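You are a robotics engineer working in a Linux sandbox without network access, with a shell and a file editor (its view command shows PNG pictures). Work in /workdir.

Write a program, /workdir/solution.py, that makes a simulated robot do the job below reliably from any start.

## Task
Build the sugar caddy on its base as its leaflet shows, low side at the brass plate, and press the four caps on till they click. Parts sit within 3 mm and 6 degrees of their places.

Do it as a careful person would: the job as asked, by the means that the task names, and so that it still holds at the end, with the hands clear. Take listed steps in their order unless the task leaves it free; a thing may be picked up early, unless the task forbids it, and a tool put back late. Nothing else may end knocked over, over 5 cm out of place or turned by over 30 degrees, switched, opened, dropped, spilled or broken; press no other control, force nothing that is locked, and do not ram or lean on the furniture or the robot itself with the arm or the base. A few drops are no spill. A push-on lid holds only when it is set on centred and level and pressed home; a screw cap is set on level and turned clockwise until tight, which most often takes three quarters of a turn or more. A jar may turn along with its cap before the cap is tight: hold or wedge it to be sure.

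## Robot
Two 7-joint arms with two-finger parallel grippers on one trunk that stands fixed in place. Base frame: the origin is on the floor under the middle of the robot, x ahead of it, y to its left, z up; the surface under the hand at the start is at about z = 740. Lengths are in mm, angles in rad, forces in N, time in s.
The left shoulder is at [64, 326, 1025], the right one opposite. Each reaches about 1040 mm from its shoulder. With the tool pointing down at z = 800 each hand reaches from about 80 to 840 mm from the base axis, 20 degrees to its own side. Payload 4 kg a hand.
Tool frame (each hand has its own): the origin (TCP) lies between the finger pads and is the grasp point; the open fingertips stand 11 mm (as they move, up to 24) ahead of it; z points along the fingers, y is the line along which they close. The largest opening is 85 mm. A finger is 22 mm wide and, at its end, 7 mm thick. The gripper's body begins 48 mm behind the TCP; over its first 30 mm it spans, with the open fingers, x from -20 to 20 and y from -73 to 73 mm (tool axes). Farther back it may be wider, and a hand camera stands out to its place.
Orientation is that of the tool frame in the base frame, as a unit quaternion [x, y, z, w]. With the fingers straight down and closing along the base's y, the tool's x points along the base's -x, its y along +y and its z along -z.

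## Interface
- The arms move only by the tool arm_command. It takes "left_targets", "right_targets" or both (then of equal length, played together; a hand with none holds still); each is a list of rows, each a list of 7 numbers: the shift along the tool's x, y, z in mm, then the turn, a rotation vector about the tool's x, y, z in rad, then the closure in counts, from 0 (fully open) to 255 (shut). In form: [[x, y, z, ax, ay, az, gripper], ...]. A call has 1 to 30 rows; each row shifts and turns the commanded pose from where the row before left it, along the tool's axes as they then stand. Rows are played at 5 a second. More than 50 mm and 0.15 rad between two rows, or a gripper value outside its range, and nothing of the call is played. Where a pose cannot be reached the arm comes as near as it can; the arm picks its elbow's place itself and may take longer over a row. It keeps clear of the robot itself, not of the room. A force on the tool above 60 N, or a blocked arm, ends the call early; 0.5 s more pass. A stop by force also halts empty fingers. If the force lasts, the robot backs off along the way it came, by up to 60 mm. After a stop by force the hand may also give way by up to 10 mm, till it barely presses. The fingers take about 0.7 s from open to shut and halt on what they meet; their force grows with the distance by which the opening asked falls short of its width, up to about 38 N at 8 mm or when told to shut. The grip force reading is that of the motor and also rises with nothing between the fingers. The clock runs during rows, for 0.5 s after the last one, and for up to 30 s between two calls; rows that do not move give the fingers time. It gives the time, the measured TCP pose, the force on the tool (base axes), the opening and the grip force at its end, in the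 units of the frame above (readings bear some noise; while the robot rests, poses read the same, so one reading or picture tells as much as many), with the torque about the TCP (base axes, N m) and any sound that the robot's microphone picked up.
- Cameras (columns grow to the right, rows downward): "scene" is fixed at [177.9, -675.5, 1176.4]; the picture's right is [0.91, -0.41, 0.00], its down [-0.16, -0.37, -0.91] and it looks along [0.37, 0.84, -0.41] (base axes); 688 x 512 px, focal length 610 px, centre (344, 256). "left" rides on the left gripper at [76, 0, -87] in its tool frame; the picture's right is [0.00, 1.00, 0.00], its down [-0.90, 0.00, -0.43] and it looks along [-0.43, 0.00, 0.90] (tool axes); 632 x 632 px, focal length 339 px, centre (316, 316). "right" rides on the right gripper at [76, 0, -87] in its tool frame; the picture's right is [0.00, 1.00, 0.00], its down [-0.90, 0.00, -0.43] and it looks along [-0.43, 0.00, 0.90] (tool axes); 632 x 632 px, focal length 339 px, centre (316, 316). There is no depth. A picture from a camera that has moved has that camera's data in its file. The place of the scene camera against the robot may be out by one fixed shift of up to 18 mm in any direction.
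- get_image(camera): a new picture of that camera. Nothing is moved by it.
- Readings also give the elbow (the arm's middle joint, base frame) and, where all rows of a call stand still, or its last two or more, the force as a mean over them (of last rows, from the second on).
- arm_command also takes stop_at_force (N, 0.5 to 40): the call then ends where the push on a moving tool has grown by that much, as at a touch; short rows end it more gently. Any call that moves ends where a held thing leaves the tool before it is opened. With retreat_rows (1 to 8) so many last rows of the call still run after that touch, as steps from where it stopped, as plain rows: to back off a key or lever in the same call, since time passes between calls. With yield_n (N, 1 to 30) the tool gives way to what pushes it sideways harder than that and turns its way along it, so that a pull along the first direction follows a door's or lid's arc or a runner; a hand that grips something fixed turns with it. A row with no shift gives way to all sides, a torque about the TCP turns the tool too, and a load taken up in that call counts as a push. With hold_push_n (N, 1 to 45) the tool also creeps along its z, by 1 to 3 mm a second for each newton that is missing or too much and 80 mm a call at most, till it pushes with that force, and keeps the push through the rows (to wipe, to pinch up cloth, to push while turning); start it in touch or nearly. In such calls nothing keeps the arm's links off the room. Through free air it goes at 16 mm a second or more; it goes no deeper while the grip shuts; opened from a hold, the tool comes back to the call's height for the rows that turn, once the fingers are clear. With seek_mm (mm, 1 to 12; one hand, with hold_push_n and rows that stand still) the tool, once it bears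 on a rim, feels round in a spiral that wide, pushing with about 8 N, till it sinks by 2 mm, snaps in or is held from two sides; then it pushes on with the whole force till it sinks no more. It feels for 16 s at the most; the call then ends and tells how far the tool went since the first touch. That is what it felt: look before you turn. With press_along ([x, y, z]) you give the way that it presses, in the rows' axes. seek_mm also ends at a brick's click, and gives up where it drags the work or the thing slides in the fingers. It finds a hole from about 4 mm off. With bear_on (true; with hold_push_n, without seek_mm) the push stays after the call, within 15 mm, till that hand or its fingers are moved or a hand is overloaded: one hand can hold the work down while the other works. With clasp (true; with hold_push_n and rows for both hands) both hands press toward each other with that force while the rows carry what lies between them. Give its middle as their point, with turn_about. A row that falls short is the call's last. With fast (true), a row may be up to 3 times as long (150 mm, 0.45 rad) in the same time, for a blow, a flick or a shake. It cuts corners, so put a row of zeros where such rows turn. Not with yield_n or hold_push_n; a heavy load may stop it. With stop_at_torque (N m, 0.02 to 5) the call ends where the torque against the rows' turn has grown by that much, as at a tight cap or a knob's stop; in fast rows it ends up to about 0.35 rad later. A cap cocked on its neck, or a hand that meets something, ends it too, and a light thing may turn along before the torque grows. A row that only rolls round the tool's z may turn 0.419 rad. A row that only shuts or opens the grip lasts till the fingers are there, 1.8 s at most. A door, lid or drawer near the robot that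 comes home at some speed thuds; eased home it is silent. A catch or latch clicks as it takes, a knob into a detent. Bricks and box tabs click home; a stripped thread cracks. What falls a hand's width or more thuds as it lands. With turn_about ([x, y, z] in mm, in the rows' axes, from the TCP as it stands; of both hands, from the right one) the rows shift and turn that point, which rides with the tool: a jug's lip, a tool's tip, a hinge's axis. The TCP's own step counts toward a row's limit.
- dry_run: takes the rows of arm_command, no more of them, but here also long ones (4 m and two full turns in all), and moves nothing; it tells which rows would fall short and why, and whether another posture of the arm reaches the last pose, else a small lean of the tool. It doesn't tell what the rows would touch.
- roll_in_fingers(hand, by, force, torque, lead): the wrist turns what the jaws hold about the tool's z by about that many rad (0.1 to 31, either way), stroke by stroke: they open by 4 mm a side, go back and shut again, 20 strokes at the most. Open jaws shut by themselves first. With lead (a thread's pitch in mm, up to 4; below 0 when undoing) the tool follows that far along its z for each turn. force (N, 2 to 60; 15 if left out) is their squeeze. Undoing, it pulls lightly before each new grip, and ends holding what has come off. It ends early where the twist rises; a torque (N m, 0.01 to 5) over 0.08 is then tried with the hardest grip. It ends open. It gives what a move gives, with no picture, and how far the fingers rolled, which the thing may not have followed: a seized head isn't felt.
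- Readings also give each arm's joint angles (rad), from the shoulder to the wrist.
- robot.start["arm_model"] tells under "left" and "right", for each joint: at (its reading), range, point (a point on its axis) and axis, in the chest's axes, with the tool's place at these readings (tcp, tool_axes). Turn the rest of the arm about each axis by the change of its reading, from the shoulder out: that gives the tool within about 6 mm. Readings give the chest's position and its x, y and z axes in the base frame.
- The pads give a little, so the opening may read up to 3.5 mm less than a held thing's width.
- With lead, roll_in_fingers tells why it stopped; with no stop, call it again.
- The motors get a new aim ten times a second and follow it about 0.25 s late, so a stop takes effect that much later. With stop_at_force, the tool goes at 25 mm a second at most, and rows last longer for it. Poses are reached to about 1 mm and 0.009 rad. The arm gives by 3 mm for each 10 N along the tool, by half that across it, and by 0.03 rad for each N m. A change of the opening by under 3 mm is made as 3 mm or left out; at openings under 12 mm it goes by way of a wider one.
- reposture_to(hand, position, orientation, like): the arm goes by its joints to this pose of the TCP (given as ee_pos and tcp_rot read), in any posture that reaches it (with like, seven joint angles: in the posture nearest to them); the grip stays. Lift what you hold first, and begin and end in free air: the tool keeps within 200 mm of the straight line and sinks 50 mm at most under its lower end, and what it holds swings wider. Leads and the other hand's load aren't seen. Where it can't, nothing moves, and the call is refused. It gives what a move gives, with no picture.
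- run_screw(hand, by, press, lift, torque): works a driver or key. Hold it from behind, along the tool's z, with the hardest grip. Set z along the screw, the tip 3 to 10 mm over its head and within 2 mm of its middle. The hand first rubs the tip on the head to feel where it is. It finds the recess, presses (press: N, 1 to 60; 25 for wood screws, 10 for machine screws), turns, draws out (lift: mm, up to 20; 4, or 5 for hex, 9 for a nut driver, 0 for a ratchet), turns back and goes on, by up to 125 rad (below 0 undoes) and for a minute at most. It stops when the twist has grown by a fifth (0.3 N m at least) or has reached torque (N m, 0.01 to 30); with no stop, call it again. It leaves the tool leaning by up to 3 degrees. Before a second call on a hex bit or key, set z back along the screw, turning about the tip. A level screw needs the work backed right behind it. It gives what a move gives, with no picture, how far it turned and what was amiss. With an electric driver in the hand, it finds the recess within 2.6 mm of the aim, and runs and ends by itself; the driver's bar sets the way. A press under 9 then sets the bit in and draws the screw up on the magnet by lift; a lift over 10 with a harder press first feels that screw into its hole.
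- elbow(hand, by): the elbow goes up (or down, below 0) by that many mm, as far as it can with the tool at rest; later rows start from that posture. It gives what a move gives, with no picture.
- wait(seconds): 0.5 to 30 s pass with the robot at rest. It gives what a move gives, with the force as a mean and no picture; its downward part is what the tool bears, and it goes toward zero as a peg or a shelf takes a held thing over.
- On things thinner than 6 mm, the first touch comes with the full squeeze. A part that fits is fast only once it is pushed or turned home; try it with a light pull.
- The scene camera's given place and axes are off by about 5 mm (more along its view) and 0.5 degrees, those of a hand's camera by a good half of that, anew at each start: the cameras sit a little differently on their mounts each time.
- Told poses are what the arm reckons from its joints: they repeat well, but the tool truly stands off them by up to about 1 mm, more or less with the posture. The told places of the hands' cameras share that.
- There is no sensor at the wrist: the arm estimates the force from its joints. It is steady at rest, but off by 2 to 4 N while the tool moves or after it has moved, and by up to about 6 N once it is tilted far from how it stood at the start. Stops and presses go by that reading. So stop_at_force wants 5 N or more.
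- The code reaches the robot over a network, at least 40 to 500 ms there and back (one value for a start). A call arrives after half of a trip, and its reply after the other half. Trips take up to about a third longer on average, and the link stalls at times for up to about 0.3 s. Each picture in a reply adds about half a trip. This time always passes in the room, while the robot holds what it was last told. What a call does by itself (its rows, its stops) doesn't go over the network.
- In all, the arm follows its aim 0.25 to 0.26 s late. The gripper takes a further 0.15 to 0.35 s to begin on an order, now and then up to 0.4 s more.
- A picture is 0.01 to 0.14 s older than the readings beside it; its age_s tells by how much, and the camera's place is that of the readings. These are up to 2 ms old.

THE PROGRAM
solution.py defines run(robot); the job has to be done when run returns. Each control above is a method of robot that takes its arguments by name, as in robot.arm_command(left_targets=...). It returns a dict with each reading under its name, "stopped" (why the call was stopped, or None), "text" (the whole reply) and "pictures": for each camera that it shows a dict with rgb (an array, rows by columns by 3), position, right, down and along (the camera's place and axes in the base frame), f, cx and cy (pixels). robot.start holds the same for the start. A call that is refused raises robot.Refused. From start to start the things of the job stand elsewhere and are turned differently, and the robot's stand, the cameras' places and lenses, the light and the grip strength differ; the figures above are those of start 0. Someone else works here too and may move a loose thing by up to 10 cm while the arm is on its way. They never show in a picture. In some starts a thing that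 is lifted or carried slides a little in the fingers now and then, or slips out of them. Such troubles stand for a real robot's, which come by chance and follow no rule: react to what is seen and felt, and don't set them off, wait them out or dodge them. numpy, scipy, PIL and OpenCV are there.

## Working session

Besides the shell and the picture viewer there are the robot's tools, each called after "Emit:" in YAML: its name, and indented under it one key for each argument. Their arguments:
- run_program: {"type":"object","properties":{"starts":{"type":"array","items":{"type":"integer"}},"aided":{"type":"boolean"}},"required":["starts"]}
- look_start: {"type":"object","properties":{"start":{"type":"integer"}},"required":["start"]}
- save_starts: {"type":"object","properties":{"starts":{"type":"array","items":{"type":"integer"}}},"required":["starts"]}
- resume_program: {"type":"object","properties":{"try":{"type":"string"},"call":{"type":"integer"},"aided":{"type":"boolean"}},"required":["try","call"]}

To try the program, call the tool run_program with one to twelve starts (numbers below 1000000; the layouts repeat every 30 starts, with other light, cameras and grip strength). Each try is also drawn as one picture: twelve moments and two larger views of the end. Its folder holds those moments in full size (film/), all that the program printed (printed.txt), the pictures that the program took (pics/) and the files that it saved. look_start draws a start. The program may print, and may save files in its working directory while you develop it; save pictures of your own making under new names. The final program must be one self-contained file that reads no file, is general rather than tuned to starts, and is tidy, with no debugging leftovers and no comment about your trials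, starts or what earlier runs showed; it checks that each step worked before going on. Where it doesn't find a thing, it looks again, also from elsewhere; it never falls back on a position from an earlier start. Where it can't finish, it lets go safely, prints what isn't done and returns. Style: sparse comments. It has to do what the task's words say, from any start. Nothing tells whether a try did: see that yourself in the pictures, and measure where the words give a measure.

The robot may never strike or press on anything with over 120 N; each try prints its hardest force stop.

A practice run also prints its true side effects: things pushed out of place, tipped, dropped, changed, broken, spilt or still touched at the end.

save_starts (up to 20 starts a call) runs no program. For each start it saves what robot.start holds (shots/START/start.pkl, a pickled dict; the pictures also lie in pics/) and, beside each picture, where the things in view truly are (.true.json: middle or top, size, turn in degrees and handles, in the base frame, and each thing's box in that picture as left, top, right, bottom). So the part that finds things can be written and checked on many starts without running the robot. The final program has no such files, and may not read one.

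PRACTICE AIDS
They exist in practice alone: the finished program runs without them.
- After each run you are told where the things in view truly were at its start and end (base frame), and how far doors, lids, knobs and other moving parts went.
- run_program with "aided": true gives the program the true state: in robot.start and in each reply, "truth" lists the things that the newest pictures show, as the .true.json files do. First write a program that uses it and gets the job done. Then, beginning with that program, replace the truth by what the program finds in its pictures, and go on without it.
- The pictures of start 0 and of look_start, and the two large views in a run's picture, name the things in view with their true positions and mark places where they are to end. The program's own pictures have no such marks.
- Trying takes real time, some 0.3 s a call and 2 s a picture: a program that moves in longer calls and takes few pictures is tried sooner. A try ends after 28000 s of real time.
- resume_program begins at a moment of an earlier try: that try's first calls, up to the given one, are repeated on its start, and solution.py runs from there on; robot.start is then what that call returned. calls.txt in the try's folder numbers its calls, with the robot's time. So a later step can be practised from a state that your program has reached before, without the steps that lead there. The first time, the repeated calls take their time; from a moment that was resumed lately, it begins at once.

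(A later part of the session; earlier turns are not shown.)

```bash
cd /workdir; ls; ls src tools; wc -l src/*; cat src/10_head.py src/20_shapes.py src/30_kit.py
```

```text
__pycache__
pics
runs
shots
solution.py
src
start0
tools
view
src:
10_head.py
20_shapes.py
30_kit.py
40_view.py
50_hand.py
60_find.py
70_plan.py
80_job.py
90_main.py
dev_extra.py

tools:
base_lib.py
build.sh
dev.py
fits.py
mont.py
rect.py
resume.py
show.py
summ.py
   60 src/10_head.py
  124 src/20_shapes.py
  100 src/30_kit.py
  183 src/40_view.py
  193 src/50_hand.py
  177 src/60_find.py
  139 src/70_plan.py
  615 src/80_job.py
    8 src/90_main.py
   53 src/dev_extra.py
 1652 total
"""Builds the sugar caddy. Lengths in mm, angles in rad, poses as 4x4 matrices in the base frame."""
import itertools

import cv2
import numpy as np
from scipy import ndimage
from scipy.optimize import least_squares
from scipy.spatial import cKDTree
from scipy.spatial.transform import Rotation

PI = np.pi


# ---------------------------------------------------------------- poses

def pose(p=(0, 0, 0), rot=(0, 0, 0)):
    T = np.eye(4)
    T[:3, :3] = Rotation.from_rotvec(np.array(rot, float)).as_matrix()
    T[:3, 3] = p
    return T


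def shift(x=0.0, y=0.0, z=0.0, yaw=0.0):
    return pose((x, y, z), (0, 0, yaw))


def twist(v):
    return pose(v[:3], v[3:])


def untwist(T):
    return np.r_[T[:3, 3], Rotation.from_matrix(T[:3, :3]).as_rotvec()]


def inv(T):
    out = np.eye(4)
    out[:3, :3] = T[:3, :3].T
    out[:3, 3] = -T[:3, :3].T @ T[:3, 3]
    return out


def apply(T, X):
    return np.asarray(X, float) @ T[:3, :3].T + T[:3, 3]


def yaw_of(T):
    return np.arctan2(T[1, 0], T[0, 0])


def wrap(a):
    return (a + PI) % (2 * PI) - PI


def norm(v):
    return np.linalg.norm(v, axis=-1)


def cross2(a, b):
    return a[..., 0] * b[..., 1] - a[..., 1] * b[..., 0]


# ---------------------------------------------------------------- shapes

class Shape:
    """A union of prisms (rings, low, high) along one axis, with sample points on its creases."""

    def __init__(self, prisms, axis=2, step=2.0, plain=()):
        self.order = [0, 1, 2] if axis == 2 else [0, 2, 1] if axis == 1 else [1, 2, 0]
        self.prisms = []
        edges = []
        for k, (rings, lo, hi) in enumerate(list(prisms) + list(plain)):
            a = np.vstack(rings).astype(float)
            b = np.vstack([np.roll(r, -1, axis=0) for r in rings]).astype(float)
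            self.prisms.append((a, b, lo, hi))
            if k < len(prisms):
                for p, q in zip(a, b):
                    edges += [((*p, lo), (*q, lo)), ((*p, hi), (*q, hi)), ((*p, lo), (*p, hi))]
        back = np.argsort(self.order)
        self.corners = np.vstack([np.c_[a, np.full(len(a), h)] for a, _, lo, hi in self.prisms
                                  for h in (lo, hi)])[:, back]
        self.low, self.high = self.corners.min(0), self.corners.max(0)
        self.points = self.dirs = self.out = np.zeros((0, 3))
        self.convex = np.zeros(0, bool)
        if edges:
            self.sample(np.array(edges)[..., back], step)

    def sample(self, edges, step):
        points, dirs = [], []
        for p, q in edges:
            length = norm(q - p)
            if length > 3.5:
                n = max(1, int((length - 2.4) / step + 0.5))
                s = 1.2 + (np.arange(n) + 0.5) * (length - 2.4) / n
                points.append(p + s[:, None] * (q - p) / length)
                dirs.append(np.tile((q - p) / length, (n, 1)))
        points, dirs = np.vstack(points), np.vstack(dirs)
        u = np.cross(dirs, (0.31, 0.53, 0.79))
        u /= norm(u)[:, None]
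        a = np.arange(24)[:, None, None] * PI / 12
        around = np.cos(a) * u + np.sin(a) * np.cross(dirs, u)
        solid = self.contains((points + 0.2 * around).reshape(-1, 3)).reshape(24, -1)
        share = solid.mean(0)
        keep = (abs(share - 0.5) > 0.1) & (share < 0.95)
        out = -(around * solid[..., None]).sum(0)[keep]
        self.points, self.dirs = points[keep], dirs[keep]
        self.out, self.convex = out / norm(out)[:, None], share[keep] < 0.5

    @staticmethod
    def in_rings(a, b, p):
        x, y = p[:, :1], p[:, 1:2]
        spans = (a[:, 1] > y) != (b[:, 1] > y)
        at = a[:, 0] + (y - a[:, 1]) * (b[:, 0] - a[:, 0]) / (b[:, 1] - a[:, 1] + 1e-12)
        return (spans & (x < at)).sum(1) % 2 == 1

    def contains(self, X):
        X = X[:, self.order]
        inside = np.zeros(len(X), bool)
        for a, b, lo, hi in self.prisms:
            inside |= (X[:, 2] > lo) & (X[:, 2] < hi) & self.in_rings(a, b, X)
        return inside

    def distance(self, X):
        """How far each point lies outside the shape."""
        X, least = X[:, self.order], np.inf
        for a, b, lo, hi in self.prisms:
            w, e = X[:, None, :2] - a, b - a
            flat = norm(w - ((w * e).sum(-1) / (e * e).sum(-1)).clip(0, 1)[..., None] * e).min(1)
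            along = np.maximum(np.maximum(lo - X[:, 2], X[:, 2] - hi), 0)
            least = np.minimum(least, np.hypot(flat * ~self.in_rings(a, b, X), along))
        return least

    def hides(self, eye, X):
        """Which lines of sight from eye to X pass through the shape."""
        d = X - eye + 1e-9
        t = (np.array([self.low, self.high])[:, None] - eye) / d
        near = np.flatnonzero(np.maximum(t.min(0).max(1), 0) < np.minimum(t.max(0).min(1), 1))
        eye, d = eye[self.order], d[near][:, self.order]
        hit = np.zeros(len(X), bool)
        for a, b, lo, hi in self.prisms if len(near) else ():
            t = np.sort((np.array([lo, hi]) - eye[2]) / d[:, 2:], axis=1).clip(0, 1)
            p, r = eye[:2] + t[:, :1] * d[:, :2], (t[:, 1:] - t[:, :1]) * d[:, :2]
            w, e = a - p[:, None], b - a
            den = cross2(r[:, None], e) + 1e-12
            s, u = cross2(w, e) / den, cross2(w, r[:, None]) / den
            cuts = ((s >= 0) & (s <= 1) & (u >= 0) & (u <= 1)).any(1)
            hit[near] |= (t[:, 1] > t[:, 0]) & (cuts | self.in_rings(a, b, p))
        return hit

    def outline(self, eye):
        """Sample points, their directions and their outward directions."""
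        return self.points - self.out * self.convex[:, None] * ROUNDING, self.dirs, self.out


class Turned(Shape):
    """A convex solid of revolution, given as (radius, height) pairs; its only edge is its silhouette."""

    def __init__(self, profile):
        radius, height = np.max(profile, axis=0)
        super().__init__([], plain=[([circle(radius - 1.5, 16)], 1, height - 2)])
        self.corners = np.vstack([np.c_[circle(r, 120), np.full(120, z)] for r, z in profile])
        self.low, self.high = self.corners.min(0), self.corners.max(0)

    def distance(self, X):
        return np.hypot(np.maximum(norm(X[:, :2]) - self.high[0], 0),
                        np.maximum(abs(X[:, 2] - self.high[2] / 2) - self.high[2] / 2, 0))

    def outline(self, eye):
        ahead = (self.low + self.high) / 2 - eye
        ahead /= norm(ahead)
        u = np.cross(ahead, (0.79, 0.53, 0.31))
        across = np.array([u, np.cross(ahead, u)]) / norm(u)
        rays, out = self.corners - eye, circle(1, 60) @ across
        outermost = (rays @ out.T / (rays @ ahead)[:, None]).argmax(0)
        return self.corners[outermost], np.cross(ahead, out), out


def box(x0, x1, y0, y1):
    return np.array([(x0, y0), (x1, y0), (x1, y1), (x0, y1)], float)


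def circle(r, n=12):
    a = np.arange(n) * 2 * PI / n
    return r * np.c_[np.cos(a), np.sin(a)]


# ---------------------------------------------------------------- the kit

TABLE, ROUNDING = 740.0, 0.15
HALF_X, HALF_Y = 118.0, 78.0
SOCKET, SOCKET_DEPTH, BASE_THICK = 29.2, 12.0, 20.0
NOTCH_X, NOTCH_Y, SLOT, THICK = 39.3, 26.0, 10.2, 9.0
RACK_FLOOR, RACK_PITCH = TABLE + 12, 48.0


def base_shape():
    rim, h = box(-140, 140, -100, 100), SOCKET / 2
    holes = [box(x - h, x + h, y - h, y + h) for x in (-HALF_X, HALF_X) for y in (-HALF_Y, HALF_Y)]
    return Shape([([rim], -BASE_THICK, -SOCKET_DEPTH), ([rim] + holes, -SOCKET_DEPTH, 0)], step=3.0)


def rack_shape():
    ribs = [box(-50, 50, y - 5.6, y + 5.6) for k in range(4) for y in (RACK_PITCH * k - 11.1, RACK_PITCH * k + 11.1)]
    return Shape([([box(-55, 55, -22, 166)], -12, 0), (ribs, 0, 10)], step=6.0)


def post_shape(height):
    g = SLOT / 2
    grooved = [(-14, -14), (14, -14), (14, -g), (9, -g), (9, g), (14, g), (14, 14),
               (g, 14), (g, 9), (-g, 9), (-g, 14), (-14, 14)]
    return Shape([([box(-14, 14, -14, 14)], 0, SOCKET_DEPTH), ([np.array(grooved)], SOCKET_DEPTH, height)],
                 step=1.5, plain=[([circle(4.6)], height, height + 8.5)])


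def top_line(half, height, slope, notches, floor):
    """A board's top edge from +x to -x, with chamfered notches."""
    g, c = SLOT / 2, 1.5
    line = [(half, height + slope * half)]
    for x in notches:
        line += [(x + g + c, height + slope * (x + g + c)), (x + g, height + slope * (x + g) - c), (x + g, floor),
                 (x - g, floor), (x - g, height + slope * (x - g) - c), (x - g - c, height + slope * (x - g - c))]
    return line + [(-half, height - slope * half)]


def foot_line(half, slots=(), depth=0.0):
    """A board's lower edge from -x to +x, with chamfered corners and slots."""
    g, c = SLOT / 2, 2.0
    line = [(-half, c), (c - half, 0)]
    for x in slots:
        line += [(x - g - c, 0), (x - g, c), (x - g, depth), (x + g, depth), (x + g, c), (x + g + c, 0)]
    return line + [(half - c, 0), (half, c)]


def board(outline):
    return Shape([([np.array(outline, float)], -THICK / 2, THICK / 2)], axis=1)


SLOPE = 32 / (2 * HALF_Y)
SHAPES = {
    "base": base_shape(),
    "rack": rack_shape(),
    "short post": post_shape(64.0),
    "tall post": post_shape(96.0),
    "cap": Turned([(14, 0), (14.7, 1), (14.7, 9), (13.5, 12), (10, 14)]),
    "front board": board(foot_line(108.5) + top_line(108.5, 46, 0, (NOTCH_X, -NOTCH_X), 32)),
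    "back board": board(foot_line(108.5) + top_line(108.5, 78, 0, (NOTCH_X, -NOTCH_X), 64)),
    "end board": board(foot_line(68.5) + top_line(68.5, 62, SLOPE, (NOTCH_Y, -NOTCH_Y), 36)),
    "long divider": board([(-122.5, 36), (-112.5, 36)] + foot_line(112.5) + [(112.5, 36), (122.5, 36)]
                          + top_line(122.5, 50, 0, (NOTCH_X, -NOTCH_X), 25)),
    "sloped divider": board([(-82.5, 32), (-72.5, 32)] + foot_line(72.5, (-NOTCH_Y, NOTCH_Y), 25)
                            + [(72.5, 61), (82.5, 61)] + top_line(82.5, 62, SLOPE, (), 0)),
}
RACKS = (("long divider", "back board", "long divider", "front board"),
         ("sloped divider", "end board", "sloped divider", "end board"))


def width_of(name):
    return 30.0 if name == "cap" else 28.0 if "post" in name else THICK


def top_of(name, x=0.0):
    """The height of a part's top, dowel aside, at x along it."""
    if name in ("end board", "sloped divider"):
        return 62 + SLOPE * x
    return {"short post": 64.0, "tall post": 96.0}.get(name, SHAPES[name].high[2])


def corners(z_front, z_back, sides):
    """Poses at the base's corners, turned so that a post's grooves face its neighbours."""
    yaws = {(-1, -1): 0, (1, -1): PI / 2, (1, 1): PI, (-1, 1): -PI / 2}
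    return [shift(x * HALF_X, y * HALF_Y, z_back if y > 0 else z_front, yaw)
            for (x, y), yaw in yaws.items() if y in sides]


# The leaflet's steps: a part, its places on the base (the plate is at -y), and the height at which it enters.
STEPS = (
    ("short post", corners(-SOCKET_DEPTH, -SOCKET_DEPTH, [-1]), SOCKET_DEPTH),
    ("tall post", corners(-SOCKET_DEPTH, -SOCKET_DEPTH, [1]), SOCKET_DEPTH),
    ("front board", [shift(y=-HALF_Y)], 52),
    ("back board", [shift(y=HALF_Y)], 84),
    ("end board", [shift(x=x, yaw=PI / 2) for x in (-HALF_X, HALF_X)], 84),
    ("long divider", [shift(y=y) for y in (-NOTCH_Y, NOTCH_Y)], 70),
    ("sloped divider", [shift(x=x, yaw=PI / 2) for x in (-NOTCH_X, NOTCH_X)], 78),
    ("cap", corners(52, 84, [-1, 1]), 8),
)
```

```bash
cd /workdir; cat src/40_view.py src/50_hand.py
```

```text
# ---------------------------------------------------------------- pictures and edge fitting

class Body:
    def __init__(self, name, shape, T=None):
        self.name, self.shape, self.T = name, shape, T
        self.place = None
        self.checked = self.clicked = self.for_tall_post = False


def gaps(X, bodies, limit):
    """Each point's distance from the nearest of the bodies, up to the limit."""
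    least = np.full(len(X), float(limit))
    for body in bodies:
        q = apply(inv(body.T), X)
        near = np.flatnonzero(((q > body.shape.low - limit) & (q < body.shape.high + limit)).all(1))
        if len(near):
            least[near] = np.minimum(least[near], body.shape.distance(q[near]))
    return least


class View:
    """One picture with its camera pose; `blocked` marks the pixels that the gripper covers."""

    def __init__(self, picture, T, blocked=None):
        self.T, self.f = T, picture["f"]
        self.centre = np.array([picture["cx"], picture["cy"]]) - 0.5
        self.rgb = picture["rgb"]
        self.smooth = cv2.GaussianBlur(self.rgb.astype(np.float32), (0, 0), 0.7)
        self.size = np.array(self.rgb.shape[1::-1])
        self.blocked = np.zeros(self.rgb.shape[:2], bool) if blocked is None else blocked
        self.masks = None

    def project(self, X):
        q = apply(inv(self.T), X)
        return q[..., :2] / np.maximum(q[..., 2:], 1e-3) * self.f + self.centre

    def on_plane(self, uv, z):
        ray = np.concatenate([(uv - self.centre) / self.f, np.ones_like(uv[..., :1])], -1) @ self.T[:3, :3].T
        return self.T[:3, 3] + ray * (z - self.T[2, 3]) / ray[..., 2:]

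    def shows(self, uv, margin=3):
        ok = ((uv > margin) & (uv < self.size - 1 - margin)).all(-1)
        i = np.where(ok[..., None], uv, 0).round().astype(int)
        return ok & ~self.blocked[i[..., 1], i[..., 0]]

    def read(self, uv, image=None):
        image = self.smooth if image is None else image
        flat = np.clip(uv, -10, 2000).reshape(-1, 2).astype(np.float32)
        n = len(flat)
        grid = np.concatenate([flat, np.zeros((-n % 512 + 512, 2), np.float32)]).reshape(-1, 512, 2)
        out = cv2.remap(image, grid, None, cv2.INTER_LINEAR, borderMode=cv2.BORDER_REPLICATE)
        return out.reshape(-1, *image.shape[2:])[:n].reshape(uv.shape[:-1] + image.shape[2:])

    def clear(self, X, scene):
        """Which points are in the picture and not hidden by a body of the scene."""
        ok = self.shows(self.project(X))
        for body in scene:
            back, i = inv(body.T), np.flatnonzero(ok)
            ok[i] = ~body.shape.hides(apply(back, self.T[:3, 3]), apply(back, X[i]))
        return ok

    def edges(self, bodies, scene):
        """The visible edge samples of the bodies: points, pixels, image normals."""
        found = []
        for body in bodies:
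            X, d, out = body.shape.outline(apply(inv(body.T), self.T[:3, 3]))
            R = body.T[:3, :3]
            found.append((apply(body.T, X), d @ R.T, out @ R.T))
        X, d, out = (np.vstack(v) for v in zip(*found))
        ok = self.clear(X + 0.45 * out, list(bodies) + [b for b in scene if b not in bodies])
        X, d = X[ok], d[ok]
        uv = self.project(X)
        along = self.project(X + 0.5 * d) - uv
        ok = norm(along) > 0.15 * self.f * 0.5 / norm(X - self.T[:3, 3])
        along = along[ok] / norm(along[ok])[:, None]
        return X[ok], uv[ok], along[:, ::-1] * (-1, 1)

    def profiles(self, uv, normal, reach):
        """Edge strength along each normal, every half pixel, and the brightness there."""
        s = np.arange(-2 * reach - 1, 2 * reach + 2) * 0.5
        along = normal[:, ::-1] * (1, -1)
        line = uv[:, None] + s[:, None] * normal[:, None]
        colour = sum(self.read(line + k * along[:, None]) for k in (-1.5, 0, 1.5)) / 3
        slope = norm(colour[:, 2:] - colour[:, :-2])
        return slope * self.shows(line[:, 1:-1], 1), colour[:, 1:-1].mean(-1)

    def jacobian(self, X, normal, pivot):
        """Pixels along the normal for each unit of twist in the pivot's frame."""
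        q = apply(inv(self.T), X)
        g = np.c_[normal, -(normal * q[:, :2]).sum(1) / q[:, 2]] * (self.f / q[:, 2:])
        g = g @ self.T[:3, :3].T @ pivot[:3, :3]
        return np.c_[g, np.cross(apply(inv(pivot), X), g)]


class Fit:
    def __init__(self, move, support, count, info):
        self.move, self.support, self.count, self.info = move, support, count, info


def edge_weight(slope, light):
    c = slope / (light + 25)
    return c * c / (c * c + 0.035 ** 2)


def move_bodies(bodies, M):
    for body in bodies:
        body.T = twist(untwist(M @ body.T))


def search_edges(views, bodies, scene, pivot, sigma):
    """The twist within about 2.5 sigma that lays the most edge samples on picture edges."""
    rows, reach = [], 24
    for view in views:
        X, uv, normal = view.edges(bodies, scene)
        pick = slice(None, None, 1 + len(X) * len(views) // 500)
        slope, light = view.profiles(uv[pick], normal[pick], reach)
        ridge = slope >= ndimage.maximum_filter1d(slope, 3, axis=1)
        rows.append((view.jacobian(X[pick], normal[pick], pivot), edge_weight(slope, light) * ridge))
    J, score = (np.vstack(v) for v in zip(*rows))
    if len(J) < 8:
        return np.zeros(6)
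    rng, index = np.random.default_rng(0), np.arange(len(J))
    best, spread = np.zeros((1, 6)), np.array(sigma, float)
    widest = np.sqrt(((J * spread) ** 2).sum(1).mean())
    for level in range(6):
        blur = max(0.8, 0.3 * widest * 0.55 ** level)
        k = np.arange(-int(6 * blur), int(6 * blur) + 1) * 0.5
        soft = ndimage.grey_dilation(np.log(score + 1e-3), structure=-0.5 * (k[None] / blur) ** 2, mode="nearest")
        soft = np.exp(soft)
        trial = np.repeat(best, 2400 // len(best), 0)
        trial = np.vstack([best, trial + rng.normal(size=trial.shape) * spread])
        at = (2 * (trial @ J.T + reach)).round().clip(0, 4 * reach).astype(int)
        value = soft[index, at].mean(1) - 0.004 * ((trial / sigma) ** 2).sum(1)
        best = trial[np.argsort(-value)[:40 if level < 3 else 8]]
        spread = spread * 0.45
    return best[0]


def fit_edges(views, bodies, scene, pivot, sigma, search=True):
    """Moves the bodies as one onto the pictures' edges; sigma is the prior in the pivot's axes."""
    sigma = np.array(sigma, float)
    total = search_edges(views, bodies, scene, pivot, sigma) if search else np.zeros(6)
    move_bodies(bodies, pivot @ twist(total) @ inv(pivot))
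    support, count, info = 0.0, 0, np.zeros((6, 6))
    for widths in ((2.0, 1.5, 1.2), (1.2, 1.0, 0.8), (0.8, 0.7, 0.7)):
        rows = []
        for view in views:
            X, uv, normal = view.edges(bodies, scene)
            slope, light = view.profiles(uv, normal, 5)
            a, b, c = slope[:, :-2], slope[:, 1:-1], slope[:, 2:]
            at = np.arange(-9, 10) * 0.5 + 0.25 * (c - a) / np.maximum(2 * b - a - c, 1e-6)
            weight = edge_weight(b, light[:, 1:-1]) * ((b > a) & (b >= c) & (a > 0) & (c > 0))
            rows.append((view.jacobian(X, normal, pivot @ twist(total)), at.clip(-9, 9), weight,
                         uncrowded(uv, normal)))
        J, at, weight, alone = (np.concatenate(v) for v in zip(*rows))
        if len(J) < 8:
            break
        step, index = np.zeros(6), np.arange(len(J))
        for width in widths * 2:
            miss = at - (J @ step)[:, None]
            vote = weight / (1 + (miss / width) ** 2) ** 2
            k = vote.argmax(1)
            w = vote[index, k] * alone
            info = J.T @ (J * w[:, None])
            step = np.linalg.solve(info + np.diag(sigma ** -2), J.T @ (w * at[index, k]) - total / sigma ** 2)
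        near = (weight * (abs(miss) < 1.3)).max(1)
        support, count = float((near * alone).sum() / alone.sum()), len(J)
        before, total = twist(total), untwist(twist(total) @ twist(step))
        move_bodies(bodies, pivot @ twist(total) @ inv(before) @ inv(pivot))
    return Fit(total, support, count, info)


def uncrowded(uv, normal):
    """A low weight for samples with another edge of the model running close beside them."""
    weight = np.ones(len(uv))
    if len(uv) > 1:
        i, j = cKDTree(uv).query_pairs(4.5, output_type="ndarray").T
        gap = abs(((uv[i] - uv[j]) * normal[i]).sum(1))
        close = (gap > 0.4) & (gap < 3.2) & (abs((normal[i] * normal[j]).sum(1)) > 0.8)
        weight[i[close]] = weight[j[close]] = 0.1
    return weight


# ---------------------------------------------------------------- the hands

DOWN = pose(rot=(0, PI, 0))
MOUNT = pose((76.2, 0, -86.7), (0, -np.arcsin(0.43), 0)) @ shift(yaw=PI / 2)
WRIST, UPPER_ARM, FOREARM = 309.0, 421.0, 314.0


class Setback(Exception):
    """A step that did not work out."""


def tool_pose(p, heading, tilt=0.0):
    """Fingers down, the camera looking along the heading; tilt raises the camera's side."""
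    return shift(*p, heading) @ pose(rot=(0, tilt, 0)) @ DOWN


def heading_of(T):
    return np.arctan2(-T[0, 1], T[1, 1])


def tilt_of(T):
    return -np.arcsin((shift(yaw=-heading_of(T)) @ T)[0, 2])


def camera_over(p, heading, tilt):
    """The tool pose that puts the camera at p."""
    T = tool_pose((0, 0, 0), heading, tilt)
    return shift(*(np.array(p) - apply(T, MOUNT[:3, 3]))) @ T


def tip_reach(opening):
    """How far the fingertips stand ahead of the TCP."""
    return np.interp(opening, (0, 18, 30, 42, 55, 70, 85), (24, 23.8, 23.0, 21.7, 19.5, 16, 11))


def tips_on(p, heading, tilt):
    """The pose of shut fingers that bear on the point p."""
    return tool_pose(p, heading, tilt) @ shift(x=np.clip(70 * tilt, -9.5, 9.5), z=-tip_reach(0))


def gripper_blocks(opening):
    """Convex blocks, as corner points in the tool frame, that cover the fingers and the palm."""
    y, z = opening / 2, tip_reach(opening)
    knuckle = np.interp(opening, (0, 18, 50, 85), (-64, -70, -81, -93))
    outer = np.interp(opening, (0, 18, 50, 85), (63, 67, 73, 73))
    sides = [(11, [(y, z), (y + 7, z), (y + 13, z - 7), (y + 14, z - 40), (y, z - 40)]),
             (14, [(y + 14, z - 40), (y + 33, z - 45), (outer, knuckle), (outer - 20, knuckle - 8), (y, z - 50)]),
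             (19.5, [(y + 1, z - 38), (y + 13, z - 38), (26, -85), (2, -85)])]
    blocks = [np.array([(x, s * a, b) for x in (-half, half) for a, b in ring])
              for half, ring in sides for s in (-1, 1)]
    return blocks + [np.array(list(itertools.product((-20, 20), (-24, 24), (-48, -90))), float)]


def between(A, B, turn=None, step=45.0, swing=0.14):
    """Poses from A (left out) to B, turning about the vertical by `turn` or else the short way."""
    if turn is None:
        turn = wrap(heading_of(B) - heading_of(A))
    rest = untwist(inv(shift(yaw=turn) @ A) @ B)[3:]
    travel = B[:3, 3] - A[:3, 3]
    n = int(max(1, np.ceil(norm(travel) / step), np.ceil((abs(turn) + norm(rest)) / swing)))
    out = []
    for k in np.arange(1, n + 1) / n:
        T = shift(yaw=turn * k) @ A @ pose(rot=rest * k)
        T[:3, 3] = A[:3, 3] + travel * k
        out.append(T)
    return out


def at_height(T, z):
    return shift(z=z - T[2, 3]) @ T


class Hand:
    def __init__(self, robot, side):
        self.robot, self.side = robot, side
        self.sign = 1 if side == "left" else -1
        chest = np.array(robot.start["chest position"])
        self.shoulder = chest + robot.start["arm_model"][side]["point"][1]
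        self.lens = np.eye(4)
        self.closure = 0
        self.load, self.hold, self.first_hold = None, np.eye(4), np.eye(4)
        self.bias = np.zeros(3)
        self.heard = ""
        self.read(robot.start)

    def read(self, reply):
        turn = Rotation.from_quat(reply[self.side + "_tcp_rot"]).as_rotvec()
        self.T = pose(reply[self.side + "_ee_pos"] + self.bias, turn)
        self.opening = reply[self.side + "_opening"]
        self.force = np.array(reply[self.side + "_force"])
        self.joints = reply[self.side + "_joint angles"]
        self.elbow = np.array(reply[self.side + "_elbow"])
        self.heard += str(reply.get("heard") or "")
        if self.load:
            self.load.T = self.T @ self.hold
        return reply

    def rows(self, path, start):
        steps = [untwist(inv(A) @ B) for A, B in zip([start] + path[:-1], path)]
        return [[*map(float, step), self.closure] for step in steps]

    def play(self, path, **options):
        """Plays a list of tool poses, taken as steps from the present reading."""
        rows = self.rows(path, self.T)
        for i in range(0, len(rows), 30):
            reply = self.read(self.robot.arm_command(**{self.side + "_targets": rows[i:i + 30]}, **options))
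            if reply["stopped"]:
                break
        return reply

    def line(self, T, step=45.0, **options):
        return self.play(between(self.T, T, step=step), **options)

    def trim(self, point, move):
        """A small shift and turn about a point, in base axes.

        The arm skips steps under 1 mm or 0.009 rad, so it swings out and back along the axes concerned."""
        T = pose(point + move[:3], move[3:]) @ shift(*-point) @ self.T
        step = np.sign(move) * (2.4, 2.4, 0, 0, 0, 0.02)
        self.play([pose(T[:3, 3] - k * step[:3], -k * step[3:]) @ shift(*-T[:3, 3]) @ T for k in (2, 1, 0)])

    def grip(self, opening):
        """Drives the fingers to an opening; 0 shuts them with the full force."""
        self.closure = int(round(np.clip(255 - 3 * opening, 0, 255)))
        return self.play([self.T] * 2)

    def hears(self, *words):
        return any(word in self.heard for word in words)

    def feels(self, name):
        return -4 < self.opening - width_of(name) < 1.5

    def posture(self, T):
        """With the elbow up: the wrist's distance, its bend and roll, and the forearm's bearing."""
        to_wrist = apply(T, (0, 0, -WRIST)) - self.shoulder
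        d = norm(to_wrist)
        ahead = to_wrist / d
        up = np.array([0, 0, 1]) - ahead[2] * ahead
        a = np.arccos(np.clip((d * d + UPPER_ARM ** 2 - FOREARM ** 2) / (2 * d * UPPER_ARM), -1, 1))
        forearm = to_wrist - UPPER_ARM * (np.cos(a) * ahead + np.sin(a) * up / norm(up))
        f = forearm @ T[:3, :3] / norm(forearm)
        return d, np.arccos(f[2]), -self.sign * np.arctan2(f[1], f[0]), np.arctan2(to_wrist[1], to_wrist[0])

    def strain(self, T):
        """0 for an easy pose, about 1 for a doubtful one, 10 and more out of reach."""
        d, bend, roll, _ = self.posture(T)
        return (max(0, (d - 660) / 50) ** 2 + 10 * (d > 728) + max(0, (330 - d) / 50) ** 2
                + max(0, (bend - 1.75) / 0.2) ** 2 + max(0, (abs(roll) - 2.4) / 0.6) ** 2)

    def turns_to(self, T, start, roll, bearing):
        """The turns about the vertical that lead to T, the one that suits the wrist first."""
        _, _, new_roll, new_bearing = self.posture(T)
        wanted = -self.sign * (new_roll - roll) + wrap(new_bearing - bearing)
        short = wrap(heading_of(T) - heading_of(start))
        return sorted((short, short - np.copysign(2 * PI, short)), key=lambda turn: abs(turn - wanted))

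    def turns(self, T):
        forearm = apply(self.T, (0, 0, -WRIST)) - self.elbow
        return self.turns_to(T, self.T, self.joints[6], np.arctan2(forearm[1], forearm[0]))

    def reaches(self, path):
        """Asks the robot whether it could follow the path from where it is."""
        path = path[::-1][::len(path) // 30 + 1][::-1]
        try:
            return "every row is in reach" in self.robot.dry_run(
                **{self.side + "_targets": self.rows(path, self.T)})["text"]
        except self.robot.Refused:
            return False

    def look(self):
        picture = self.robot.get_image(camera=self.side)["pictures"][self.side]
        view = self.view(picture)
        self.bias += view.tool[:3, 3] - self.T[:3, 3]
        self.T = view.tool
        if self.load:
            self.load.T = self.T @ self.hold
        return view

    def view(self, picture):
        axes = np.array([picture["right"], picture["down"], picture["along"]]).T
        told = pose(picture["position"], Rotation.from_matrix(axes).as_rotvec())
        view = View(picture, told @ self.lens)
        view.told, view.tool, view.hand = told, told @ inv(MOUNT), self
        mask = np.zeros(view.blocked.shape, np.uint8)
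        for block in gripper_blocks(self.opening):
            block = block.copy()
            block[:, 2] = np.maximum(block[:, 2], -85)
            uv = view.project(apply(view.tool, block))
            cv2.fillConvexPoly(mask, cv2.convexHull(uv.round().astype(np.int32)), 1)
        view.blocked = cv2.dilate(mask, np.ones((7, 7), np.uint8)) > 0
        return view
```

```bash
cd /workdir; cat src/60_find.py src/70_plan.py
```

```text
# ---------------------------------------------------------------- finding things

CELL = 3.0
GRID = np.stack(np.meshgrid(np.arange(140, 820, CELL), np.arange(-780, 720, CELL), indexing="ij"), -1)


def hues(rgb):
    """Yellowness and redness."""
    r, g, b = np.moveaxis(np.log(rgb + 8), -1, 0)
    return g - b, r - g


def colours(view):
    """Masks of the kit's materials, told apart by their hue against the table's grey."""
    if view.masks is None:
        yellow, red = hues(cv2.GaussianBlur(view.smooth, (0, 0), 0.7))
        uv = view.project(np.c_[GRID[45:165:3, ::3].reshape(-1, 2), np.full(40 * 167, TABLE)])
        y, r = (view.read(uv[view.shows(uv)], image) for image in (yellow, red))
        if len(y) > 50:
            grey = y + r < np.percentile(y + r, 20) + 0.06
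            yellow, red = yellow - np.median(y[grey]), red - np.median(r[grey])
        brass = (yellow > 0.22) & (red < 0.37 * yellow)
        reddish = (red > 0.07) & (red > 0.8 * yellow)
        pale = (yellow > 0.14) & ~brass & ~reddish
        masks = {"brass": brass, "pale": pale, "red": reddish, "wood": pale | reddish,
                 "dark": reddish & (red > 0.95 * yellow)}
        view.masks = {name: mask.astype(np.float32) for name, mask in masks.items()}
    return view.masks


def uncovered(view, bodies):
    """The pixels that neither the gripper nor one of the bodies covers."""
    mask = view.blocked.astype(np.uint8)
    for body in bodies:
        X = apply(body.T, body.shape.corners)
        if apply(inv(view.T), X)[:, 2].min() > 10:
            cv2.fillConvexPoly(mask, cv2.convexHull(view.project(X).round().astype(np.int32)), 1)
    mask[[0, -1]] = mask[:, [0, -1]] = 1
    return 1 - cv2.dilate(mask, np.ones((3, 3), np.uint8)).astype(np.float32)


def evidence(views, colour, heights, known=()):
    """For each cell of the table, from -1 to 1: do the views show this colour at these heights over it?"""
    votes, count = np.zeros(GRID.shape[:2], np.float32), 0.3 * len(heights)
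    for view in views:
        free = uncovered(view, known)
        both = np.dstack([(2 * colours(view)[colour] - 1) * free, free])
        for z in heights:
            seen = view.read(view.project(np.dstack([GRID, np.full(GRID.shape[:2], z)])), both)
            votes, count = votes + seen[..., 0], count + seen[..., 1]
    return (votes / count).astype(np.float32)


def peaks(score, number, apart):
    """The best cells that lie some way apart."""
    score, found = score.copy(), []
    for _ in range(number):
        i = np.unravel_index(score.argmax(), score.shape)
        found.append((i, float(score[i])))
        score[norm(GRID - GRID[i]) < apart] = -9
    return found


def match(layers, yaws, z, number=3):
    """The best poses of a pattern; each layer is a map with the probe points and their weights."""
    best, best_yaw = np.full(GRID.shape[:2], -9.0), np.zeros(GRID.shape[:2])
    n, m = best.shape
    layers = [(np.pad(image, 80), points, weights) for image, points, weights in layers]
    for yaw in yaws:
        score = np.zeros((n, m), np.float32)
        for image, points, weights in layers:
            cells = (points @ shift(yaw=yaw)[:2, :2].T / CELL).round().astype(int) + 80
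            for (i, j), weight in zip(cells, weights):
                score += float(weight) * image[i:i + n, j:j + m]
        best_yaw[score > best] = yaw
        best = np.maximum(best, score)
    return [shift(*GRID[i], z, best_yaw[i]) for i, _ in peaks(best, number, 10)]


def rim_points(x, y):
    corners = box(-x, x, -y, y)
    return np.vstack([np.linspace(p, q, 15) for p, q in zip(corners, np.roll(corners, -1, axis=0))])


def best_fit(views, bodies, scene, poses, sigma):
    """Tries the bodies, led by the first, at each pose and leaves them where the edges fit best."""
    tried = []
    for T in poses:
        move_bodies(bodies, T @ inv(bodies[0].T))
        fit = fit_edges(views, bodies, scene, T, sigma)
        tried.append((fit.support * (fit.count > 30), bodies[0].T))
    support, T = max(tried, key=lambda t: t[0])
    move_bodies(bodies, T @ inv(bodies[0].T))
    return support


def nearest(views, p, number=3):
    """The views that show a point from closest by."""
    views = [view for view in views if view.shows(view.project(p), 15)]
    return sorted(views, key=lambda view: norm(view.T[:3, 3] - p))[:number]


def find_base(views, bodies, scene, yaws):
    """Locates the base, which leads the bodies, with all that stands on it."""
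    image = evidence(views, "wood", [TABLE + BASE_THICK], scene)
    points = np.vstack([rim_points(135, 95), rim_points(100, 60), rim_points(147, 107)])
    poses = match([(image, points, np.repeat((1, 0.3, -1), 60))], yaws, TABLE + BASE_THICK)
    return best_fit(nearest(views, poses[0][:3, 3]), bodies, scene, poses, (4, 4, 1.5, 0.002, 0.002, 0.025))


def find_rack(views, names, scene):
    """A rack, followed by its boards, and how well they fit."""
    boards = [Body(name, SHAPES[name], shift(y=RACK_PITCH * k)) for k, name in enumerate(names)]
    layers = []
    for body in boards:
        half, y = body.shape.high[0], body.T[1, 3]
        for share in (-0.8, 0, 0.8):
            x = share * half + np.linspace(-12, 12, 7)
            x = np.r_[x, np.sign(share) * (half + np.array([7, 12]))] if share else x
            image = evidence(views, "red" if "divider" in body.name else "pale",
                             [RACK_FLOOR + top_of(body.name, share * half) - 2], scene)
            layers.append((image, np.c_[x, np.full(len(x), y)], np.where(abs(x) < half, 1, -1)))
    poses = match(layers, np.radians(np.arange(-180, 180, 3)), RACK_FLOOR)
    views = nearest(views, apply(poses[0], (0, 1.5 * RACK_PITCH, 40)))
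    bodies = [Body("rack", SHAPES["rack"], np.eye(4))] + boards
    return bodies, best_fit(views, bodies, scene, poses, (4, 4, 1.5, 0.002, 0.002, 0.025))


def fit_grooves(views, post, scene):
    turned = [post.T @ shift(yaw=k * PI / 2) for k in range(4)]
    return best_fit(views, [post], scene, turned, (0.8, 0.8, 0.8, 0.002, 0.002, 0.03))


def fit_post(views, p, scene, names=("short post", "tall post")):
    """The post that stands near p: its kind, and which way its grooves face."""
    tried = []
    for name in names:
        post = Body(name, SHAPES[name], np.eye(4))
        best_fit(views, [post], scene, [shift(*p, TABLE, yaw) for yaw in np.arange(4) * 5 * PI / 8],
                 (2.5, 2.5, 0.8, 0.002, 0.002, 0.12))
        tried.append((fit_grooves(views, post, scene), post))
    return max(tried, key=lambda t: t[0])


def find_posts(views, scene, wanted):
    """Standing posts that are not in the scene yet, the surest first."""
    image = cv2.blur(evidence(views, "dark", TABLE + np.array([12, 30, 48]), scene), (9, 9))
    spots = [GRID[i] for i, score in peaks(image, wanted + 2, 32) if score > 0.1]
    stand_ins = [Body("short post", SHAPES["short post"], shift(*p, TABLE)) for p in spots[:wanted]]
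    found = []
    for k, p in enumerate(spots):
        near = nearest(views, np.r_[p, TABLE + 64])
        if near:
            found.append(fit_post(near, p, scene + stand_ins[:k] + stand_ins[k + 1:]))
    return sorted(found, key=lambda t: -t[0])


def find_caps(views, scene, wanted):
    image = cv2.blur(evidence(views, "brass", [TABLE + 8], scene), (9, 9))
    found = []
    for i, score in peaks(image, wanted + 2, 28):
        cap, near = Body("cap", SHAPES["cap"], np.eye(4)), nearest(views, np.r_[GRID[i], TABLE + 8])
        if score > 0.2 and near:
            found.append((best_fit(near, [cap], scene, [shift(*GRID[i], TABLE)], (2.5, 2.5, 0.8) + (1e-3,) * 3), cap))
    return sorted(found, key=lambda t: -t[0])


def plate_contrast(view, T, scene):
    """How much yellower the middle of the base's face at -y is than its flanks; None if it is hidden."""
    X = np.array([(x, -101, z) for x in np.arange(-110, 111, 2.0) for z in (-6, -9, -12)])
    x = abs(X[:, 0])
    X = apply(T, X)
    yellow, red = hues(view.read(view.project(X)))
    ok = view.clear(X, scene)
    middle, flanks = ((yellow - 1.5 * red)[ok & where] for where in (x < 42, x > 52))
    return np.median(middle) - np.median(flanks) if min(len(middle), len(flanks)) > 40 else None

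# ---------------------------------------------------------------- choosing a hand and a grasp

CLEAR_Z = TABLE + 145
PULL_DEPTH = -4.0


def open_width(name):
    return width_of(name) + (9 if width_of(name) == THICK else 12)


def hand_points(opening):
    """Points all over the gripper, its camera and the wrist, in the tool frame."""
    blocks = gripper_blocks(opening) + [np.array(list(itertools.product(*sides)), float) for sides in (
        ((20, 110), (-35, 35), (-78, -130)), ((-60, 0), (-30, 30), (-85, -130)))]
    lines = [np.linspace(p, q, 2 + int(norm(q - p) / 9)) for block in blocks
             for p, q in itertools.combinations(block, 2)]
    rings = [np.c_[circle(48), np.full(12, z)] for z in range(-90, -340, -30)]
    return np.unique(np.vstack(lines + rings).round(), axis=0)


def room_behind(X, rack_x):
    """How far the points stay in front of the leaflet and its stand, which lean away behind the racks."""
    h = X[:, 2] - TABLE
    return (rack_x + np.minimum(115 + 0.55 * h, 195) + 5 * np.maximum(h - 280, 0) - X[:, 0]).min()


def crowding(gap):
    return max(0, (7 - gap) / 4) ** 2 + 20 * (gap < 0.5)


def pose_cost(T, points, scene, rack_x):
    """What it costs that a hand at T comes close to the bodies or to the leaflet."""
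    X = apply(T, points)
    near = [body for body in scene if norm(body.T[:2, 3] - T[:2, 3]) < 300]
    return crowding(min(gaps(X, near, 7).min(), room_behind(X, rack_x) + 20))


def pair_cost(hand, A, points_a, B, points_b):
    """What it costs that this hand is at A while the other one is at B."""
    gap = cKDTree(apply(A, points_a)).query(apply(B, points_b), distance_upper_bound=40)[0].min()
    wrists = hand.sign * (apply(A, (0, 0, -WRIST)) - apply(B, (0, 0, -WRIST)))[1]
    return crowding((gap - 8) / 2) + max(0, (200 - wrists) / 50) ** 2


def grasps(name):
    """Tool poses in a part's frame, each with a cost."""
    if name == "cap":
        options = [(h, tilt, 25.0 + 11 * abs(tilt), 10 * abs(tilt)) for h in range(0, 360, 30)
                   for tilt in (0, 0.12, -0.12)]
    elif "post" in name:
        options = [(h, tilt, top_of(name) - 2, 3 * abs(tilt) + 2 * (tilt < 0)) for h in range(0, 360, 90)
                   for tilt in (0, 0.22, 0.44, -0.22, -0.44)]
    else:
        options = [(h, tilt, top_of(name) + (7 if name == "long divider" else 3), cost) for h in (0, 180)
                   for tilt, cost in ((0.4, 0), (0.22, 0.7), (0, 2), (-0.22, 4), (-0.4, 5))]
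    return [(tool_pose((0, 0, z), np.radians(h), tilt), cost) for h, tilt, z, cost in options]


def twins(name):
    """The turns about the vertical that leave a part as it is."""
    if name == "cap":
        return [shift(yaw=k * PI / 6) for k in range(12)]
    return [shift(yaw=a) for a in (0, PI)[:2 if name in ("front board", "back board", "long divider") else 1]]


class Plan:
    def __init__(self, cost, hand, part, grasp, place):
        self.cost, self.hand, self.part, self.grasp, self.place = cost, hand, part, grasp, place
        self.origin = part.T

    def resembles(self, other):
        return (self.hand is other.hand and self.part.name == other.part.name
                and abs(self.place @ self.grasp - other.place @ other.grasp).max() < 0.3
                and norm(self.origin[:3, 3] - other.origin[:3, 3]) < 10)


def plans(hands, parts, places, base, scene, rack_x):
    """All ways to bring one of the parts to one of the places on the base, the easiest first."""
    name = parts[0].name
    points, known = hand_points(open_width(name)), {}

    def cost_at(T, part):
        key = (id(part), T.round(2).tobytes())
        if key not in known:
            cost = pose_cost(T, points, [body for body in scene if body is not part], rack_x)
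            known[key] = [cost + max(hand.strain(shift(z=z) @ T) for z in (0, 70, 140)) for hand in hands]
        return known[key]

    found = []
    for part, (grasp, cost) in itertools.product(parts, grasps(name)):
        take = cost_at(part.T @ grasp, part)
        for place in (p @ twin for p in places for twin in twins(name)):
            put = cost_at(base @ place @ grasp, None)
            found += [Plan(cost + a + b, hand, part, grasp, place) for hand, a, b in zip(hands, take, put)]
    return sorted(found, key=lambda plan: plan.cost)


def caps_next(caps, places):
    """The caps and the places to choose from: short posts first, and for them the nearest caps."""
    short = [T for T in places if T[1, 3] < 0]
    tall = [T for T in places if T[1, 3] > 0]
    returned = [cap for cap in caps if cap.for_tall_post]
    if returned and tall:
        return returned, tall
    if short:
        return sorted(caps, key=lambda cap: cap.T[0, 3])[:len(short)], short
    return caps, tall


def pulling_plans(hands, cap, base, scene, rack_x):
    """Ways for one hand to grip a cap on a short post while the other holds the front board down beside it."""
    x = apply(inv(base), cap.T[:3, 3])[0]
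    outward = yaw_of(base) + PI * (x < 0)
    grips = [(tool_pose(apply(cap.T, (0, 0, PULL_DEPTH)), outward + PI + turn, -lean), lean + abs(turn))
             for turn in (0, -0.5, 0.5) for lean in (0, 0.15, 0.3)]
    holds = [(tips_on(apply(base, (x - np.sign(x) * reach, -HALF_Y, 46)), outward + turn, -lean), reach / 40 + lean)
             for reach in (48, 60) for turn in (0, -0.5, 0.5) for lean in (0.4, 0.5, 0.6)]
    wide, shut = (X[X[:, 2] < -30][::3] for X in (hand_points(open_width("cap")), hand_points(0)))
    found = []
    for puller, holder in itertools.permutations(hands):
        firsts = [(puller.strain(A) + pose_cost(A, wide, scene, rack_x) + cost, A) for A, cost in grips]
        seconds = [(holder.strain(B) + pose_cost(B, shut, scene, rack_x) + cost, B) for B, cost in holds]
        found += [(a + b + pair_cost(puller, A, wide, B, shut), puller, A, holder, B)
                  for (a, A), (b, B) in itertools.product(firsts, seconds) if a + b < 15]
    return [way[1:] for way in sorted(found, key=lambda way: way[0])]


def free_spots(scene, rack_x, number=3):
    """Roomy places on the table, among the things that stand on it and near the robot's middle."""
    feet = np.vstack([apply(body.T, body.shape.corners)[:, :2] for body in scene])
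    hull = cv2.convexHull(feet.astype(np.float32))
    score = np.full(GRID.shape[:2], -9.0)
    for i in itertools.product(range(0, len(GRID), 6), range(0, GRID.shape[1], 6)):
        x, y = GRID[i]
        if x < rack_x + 20 and abs(y) < 400 and cv2.pointPolygonTest(hull, (x, y), True) > -10:
            room = gaps(np.array([(x, y, TABLE + z) for z in (10, 40, 70)]), scene, 65).min()
            score[i] = min(room, 65) - 0.05 * np.hypot(x - 420, y) if room > 35 else -9
    return [GRID[i] for i, value in peaks(score, number, 70) if value > 0]
```

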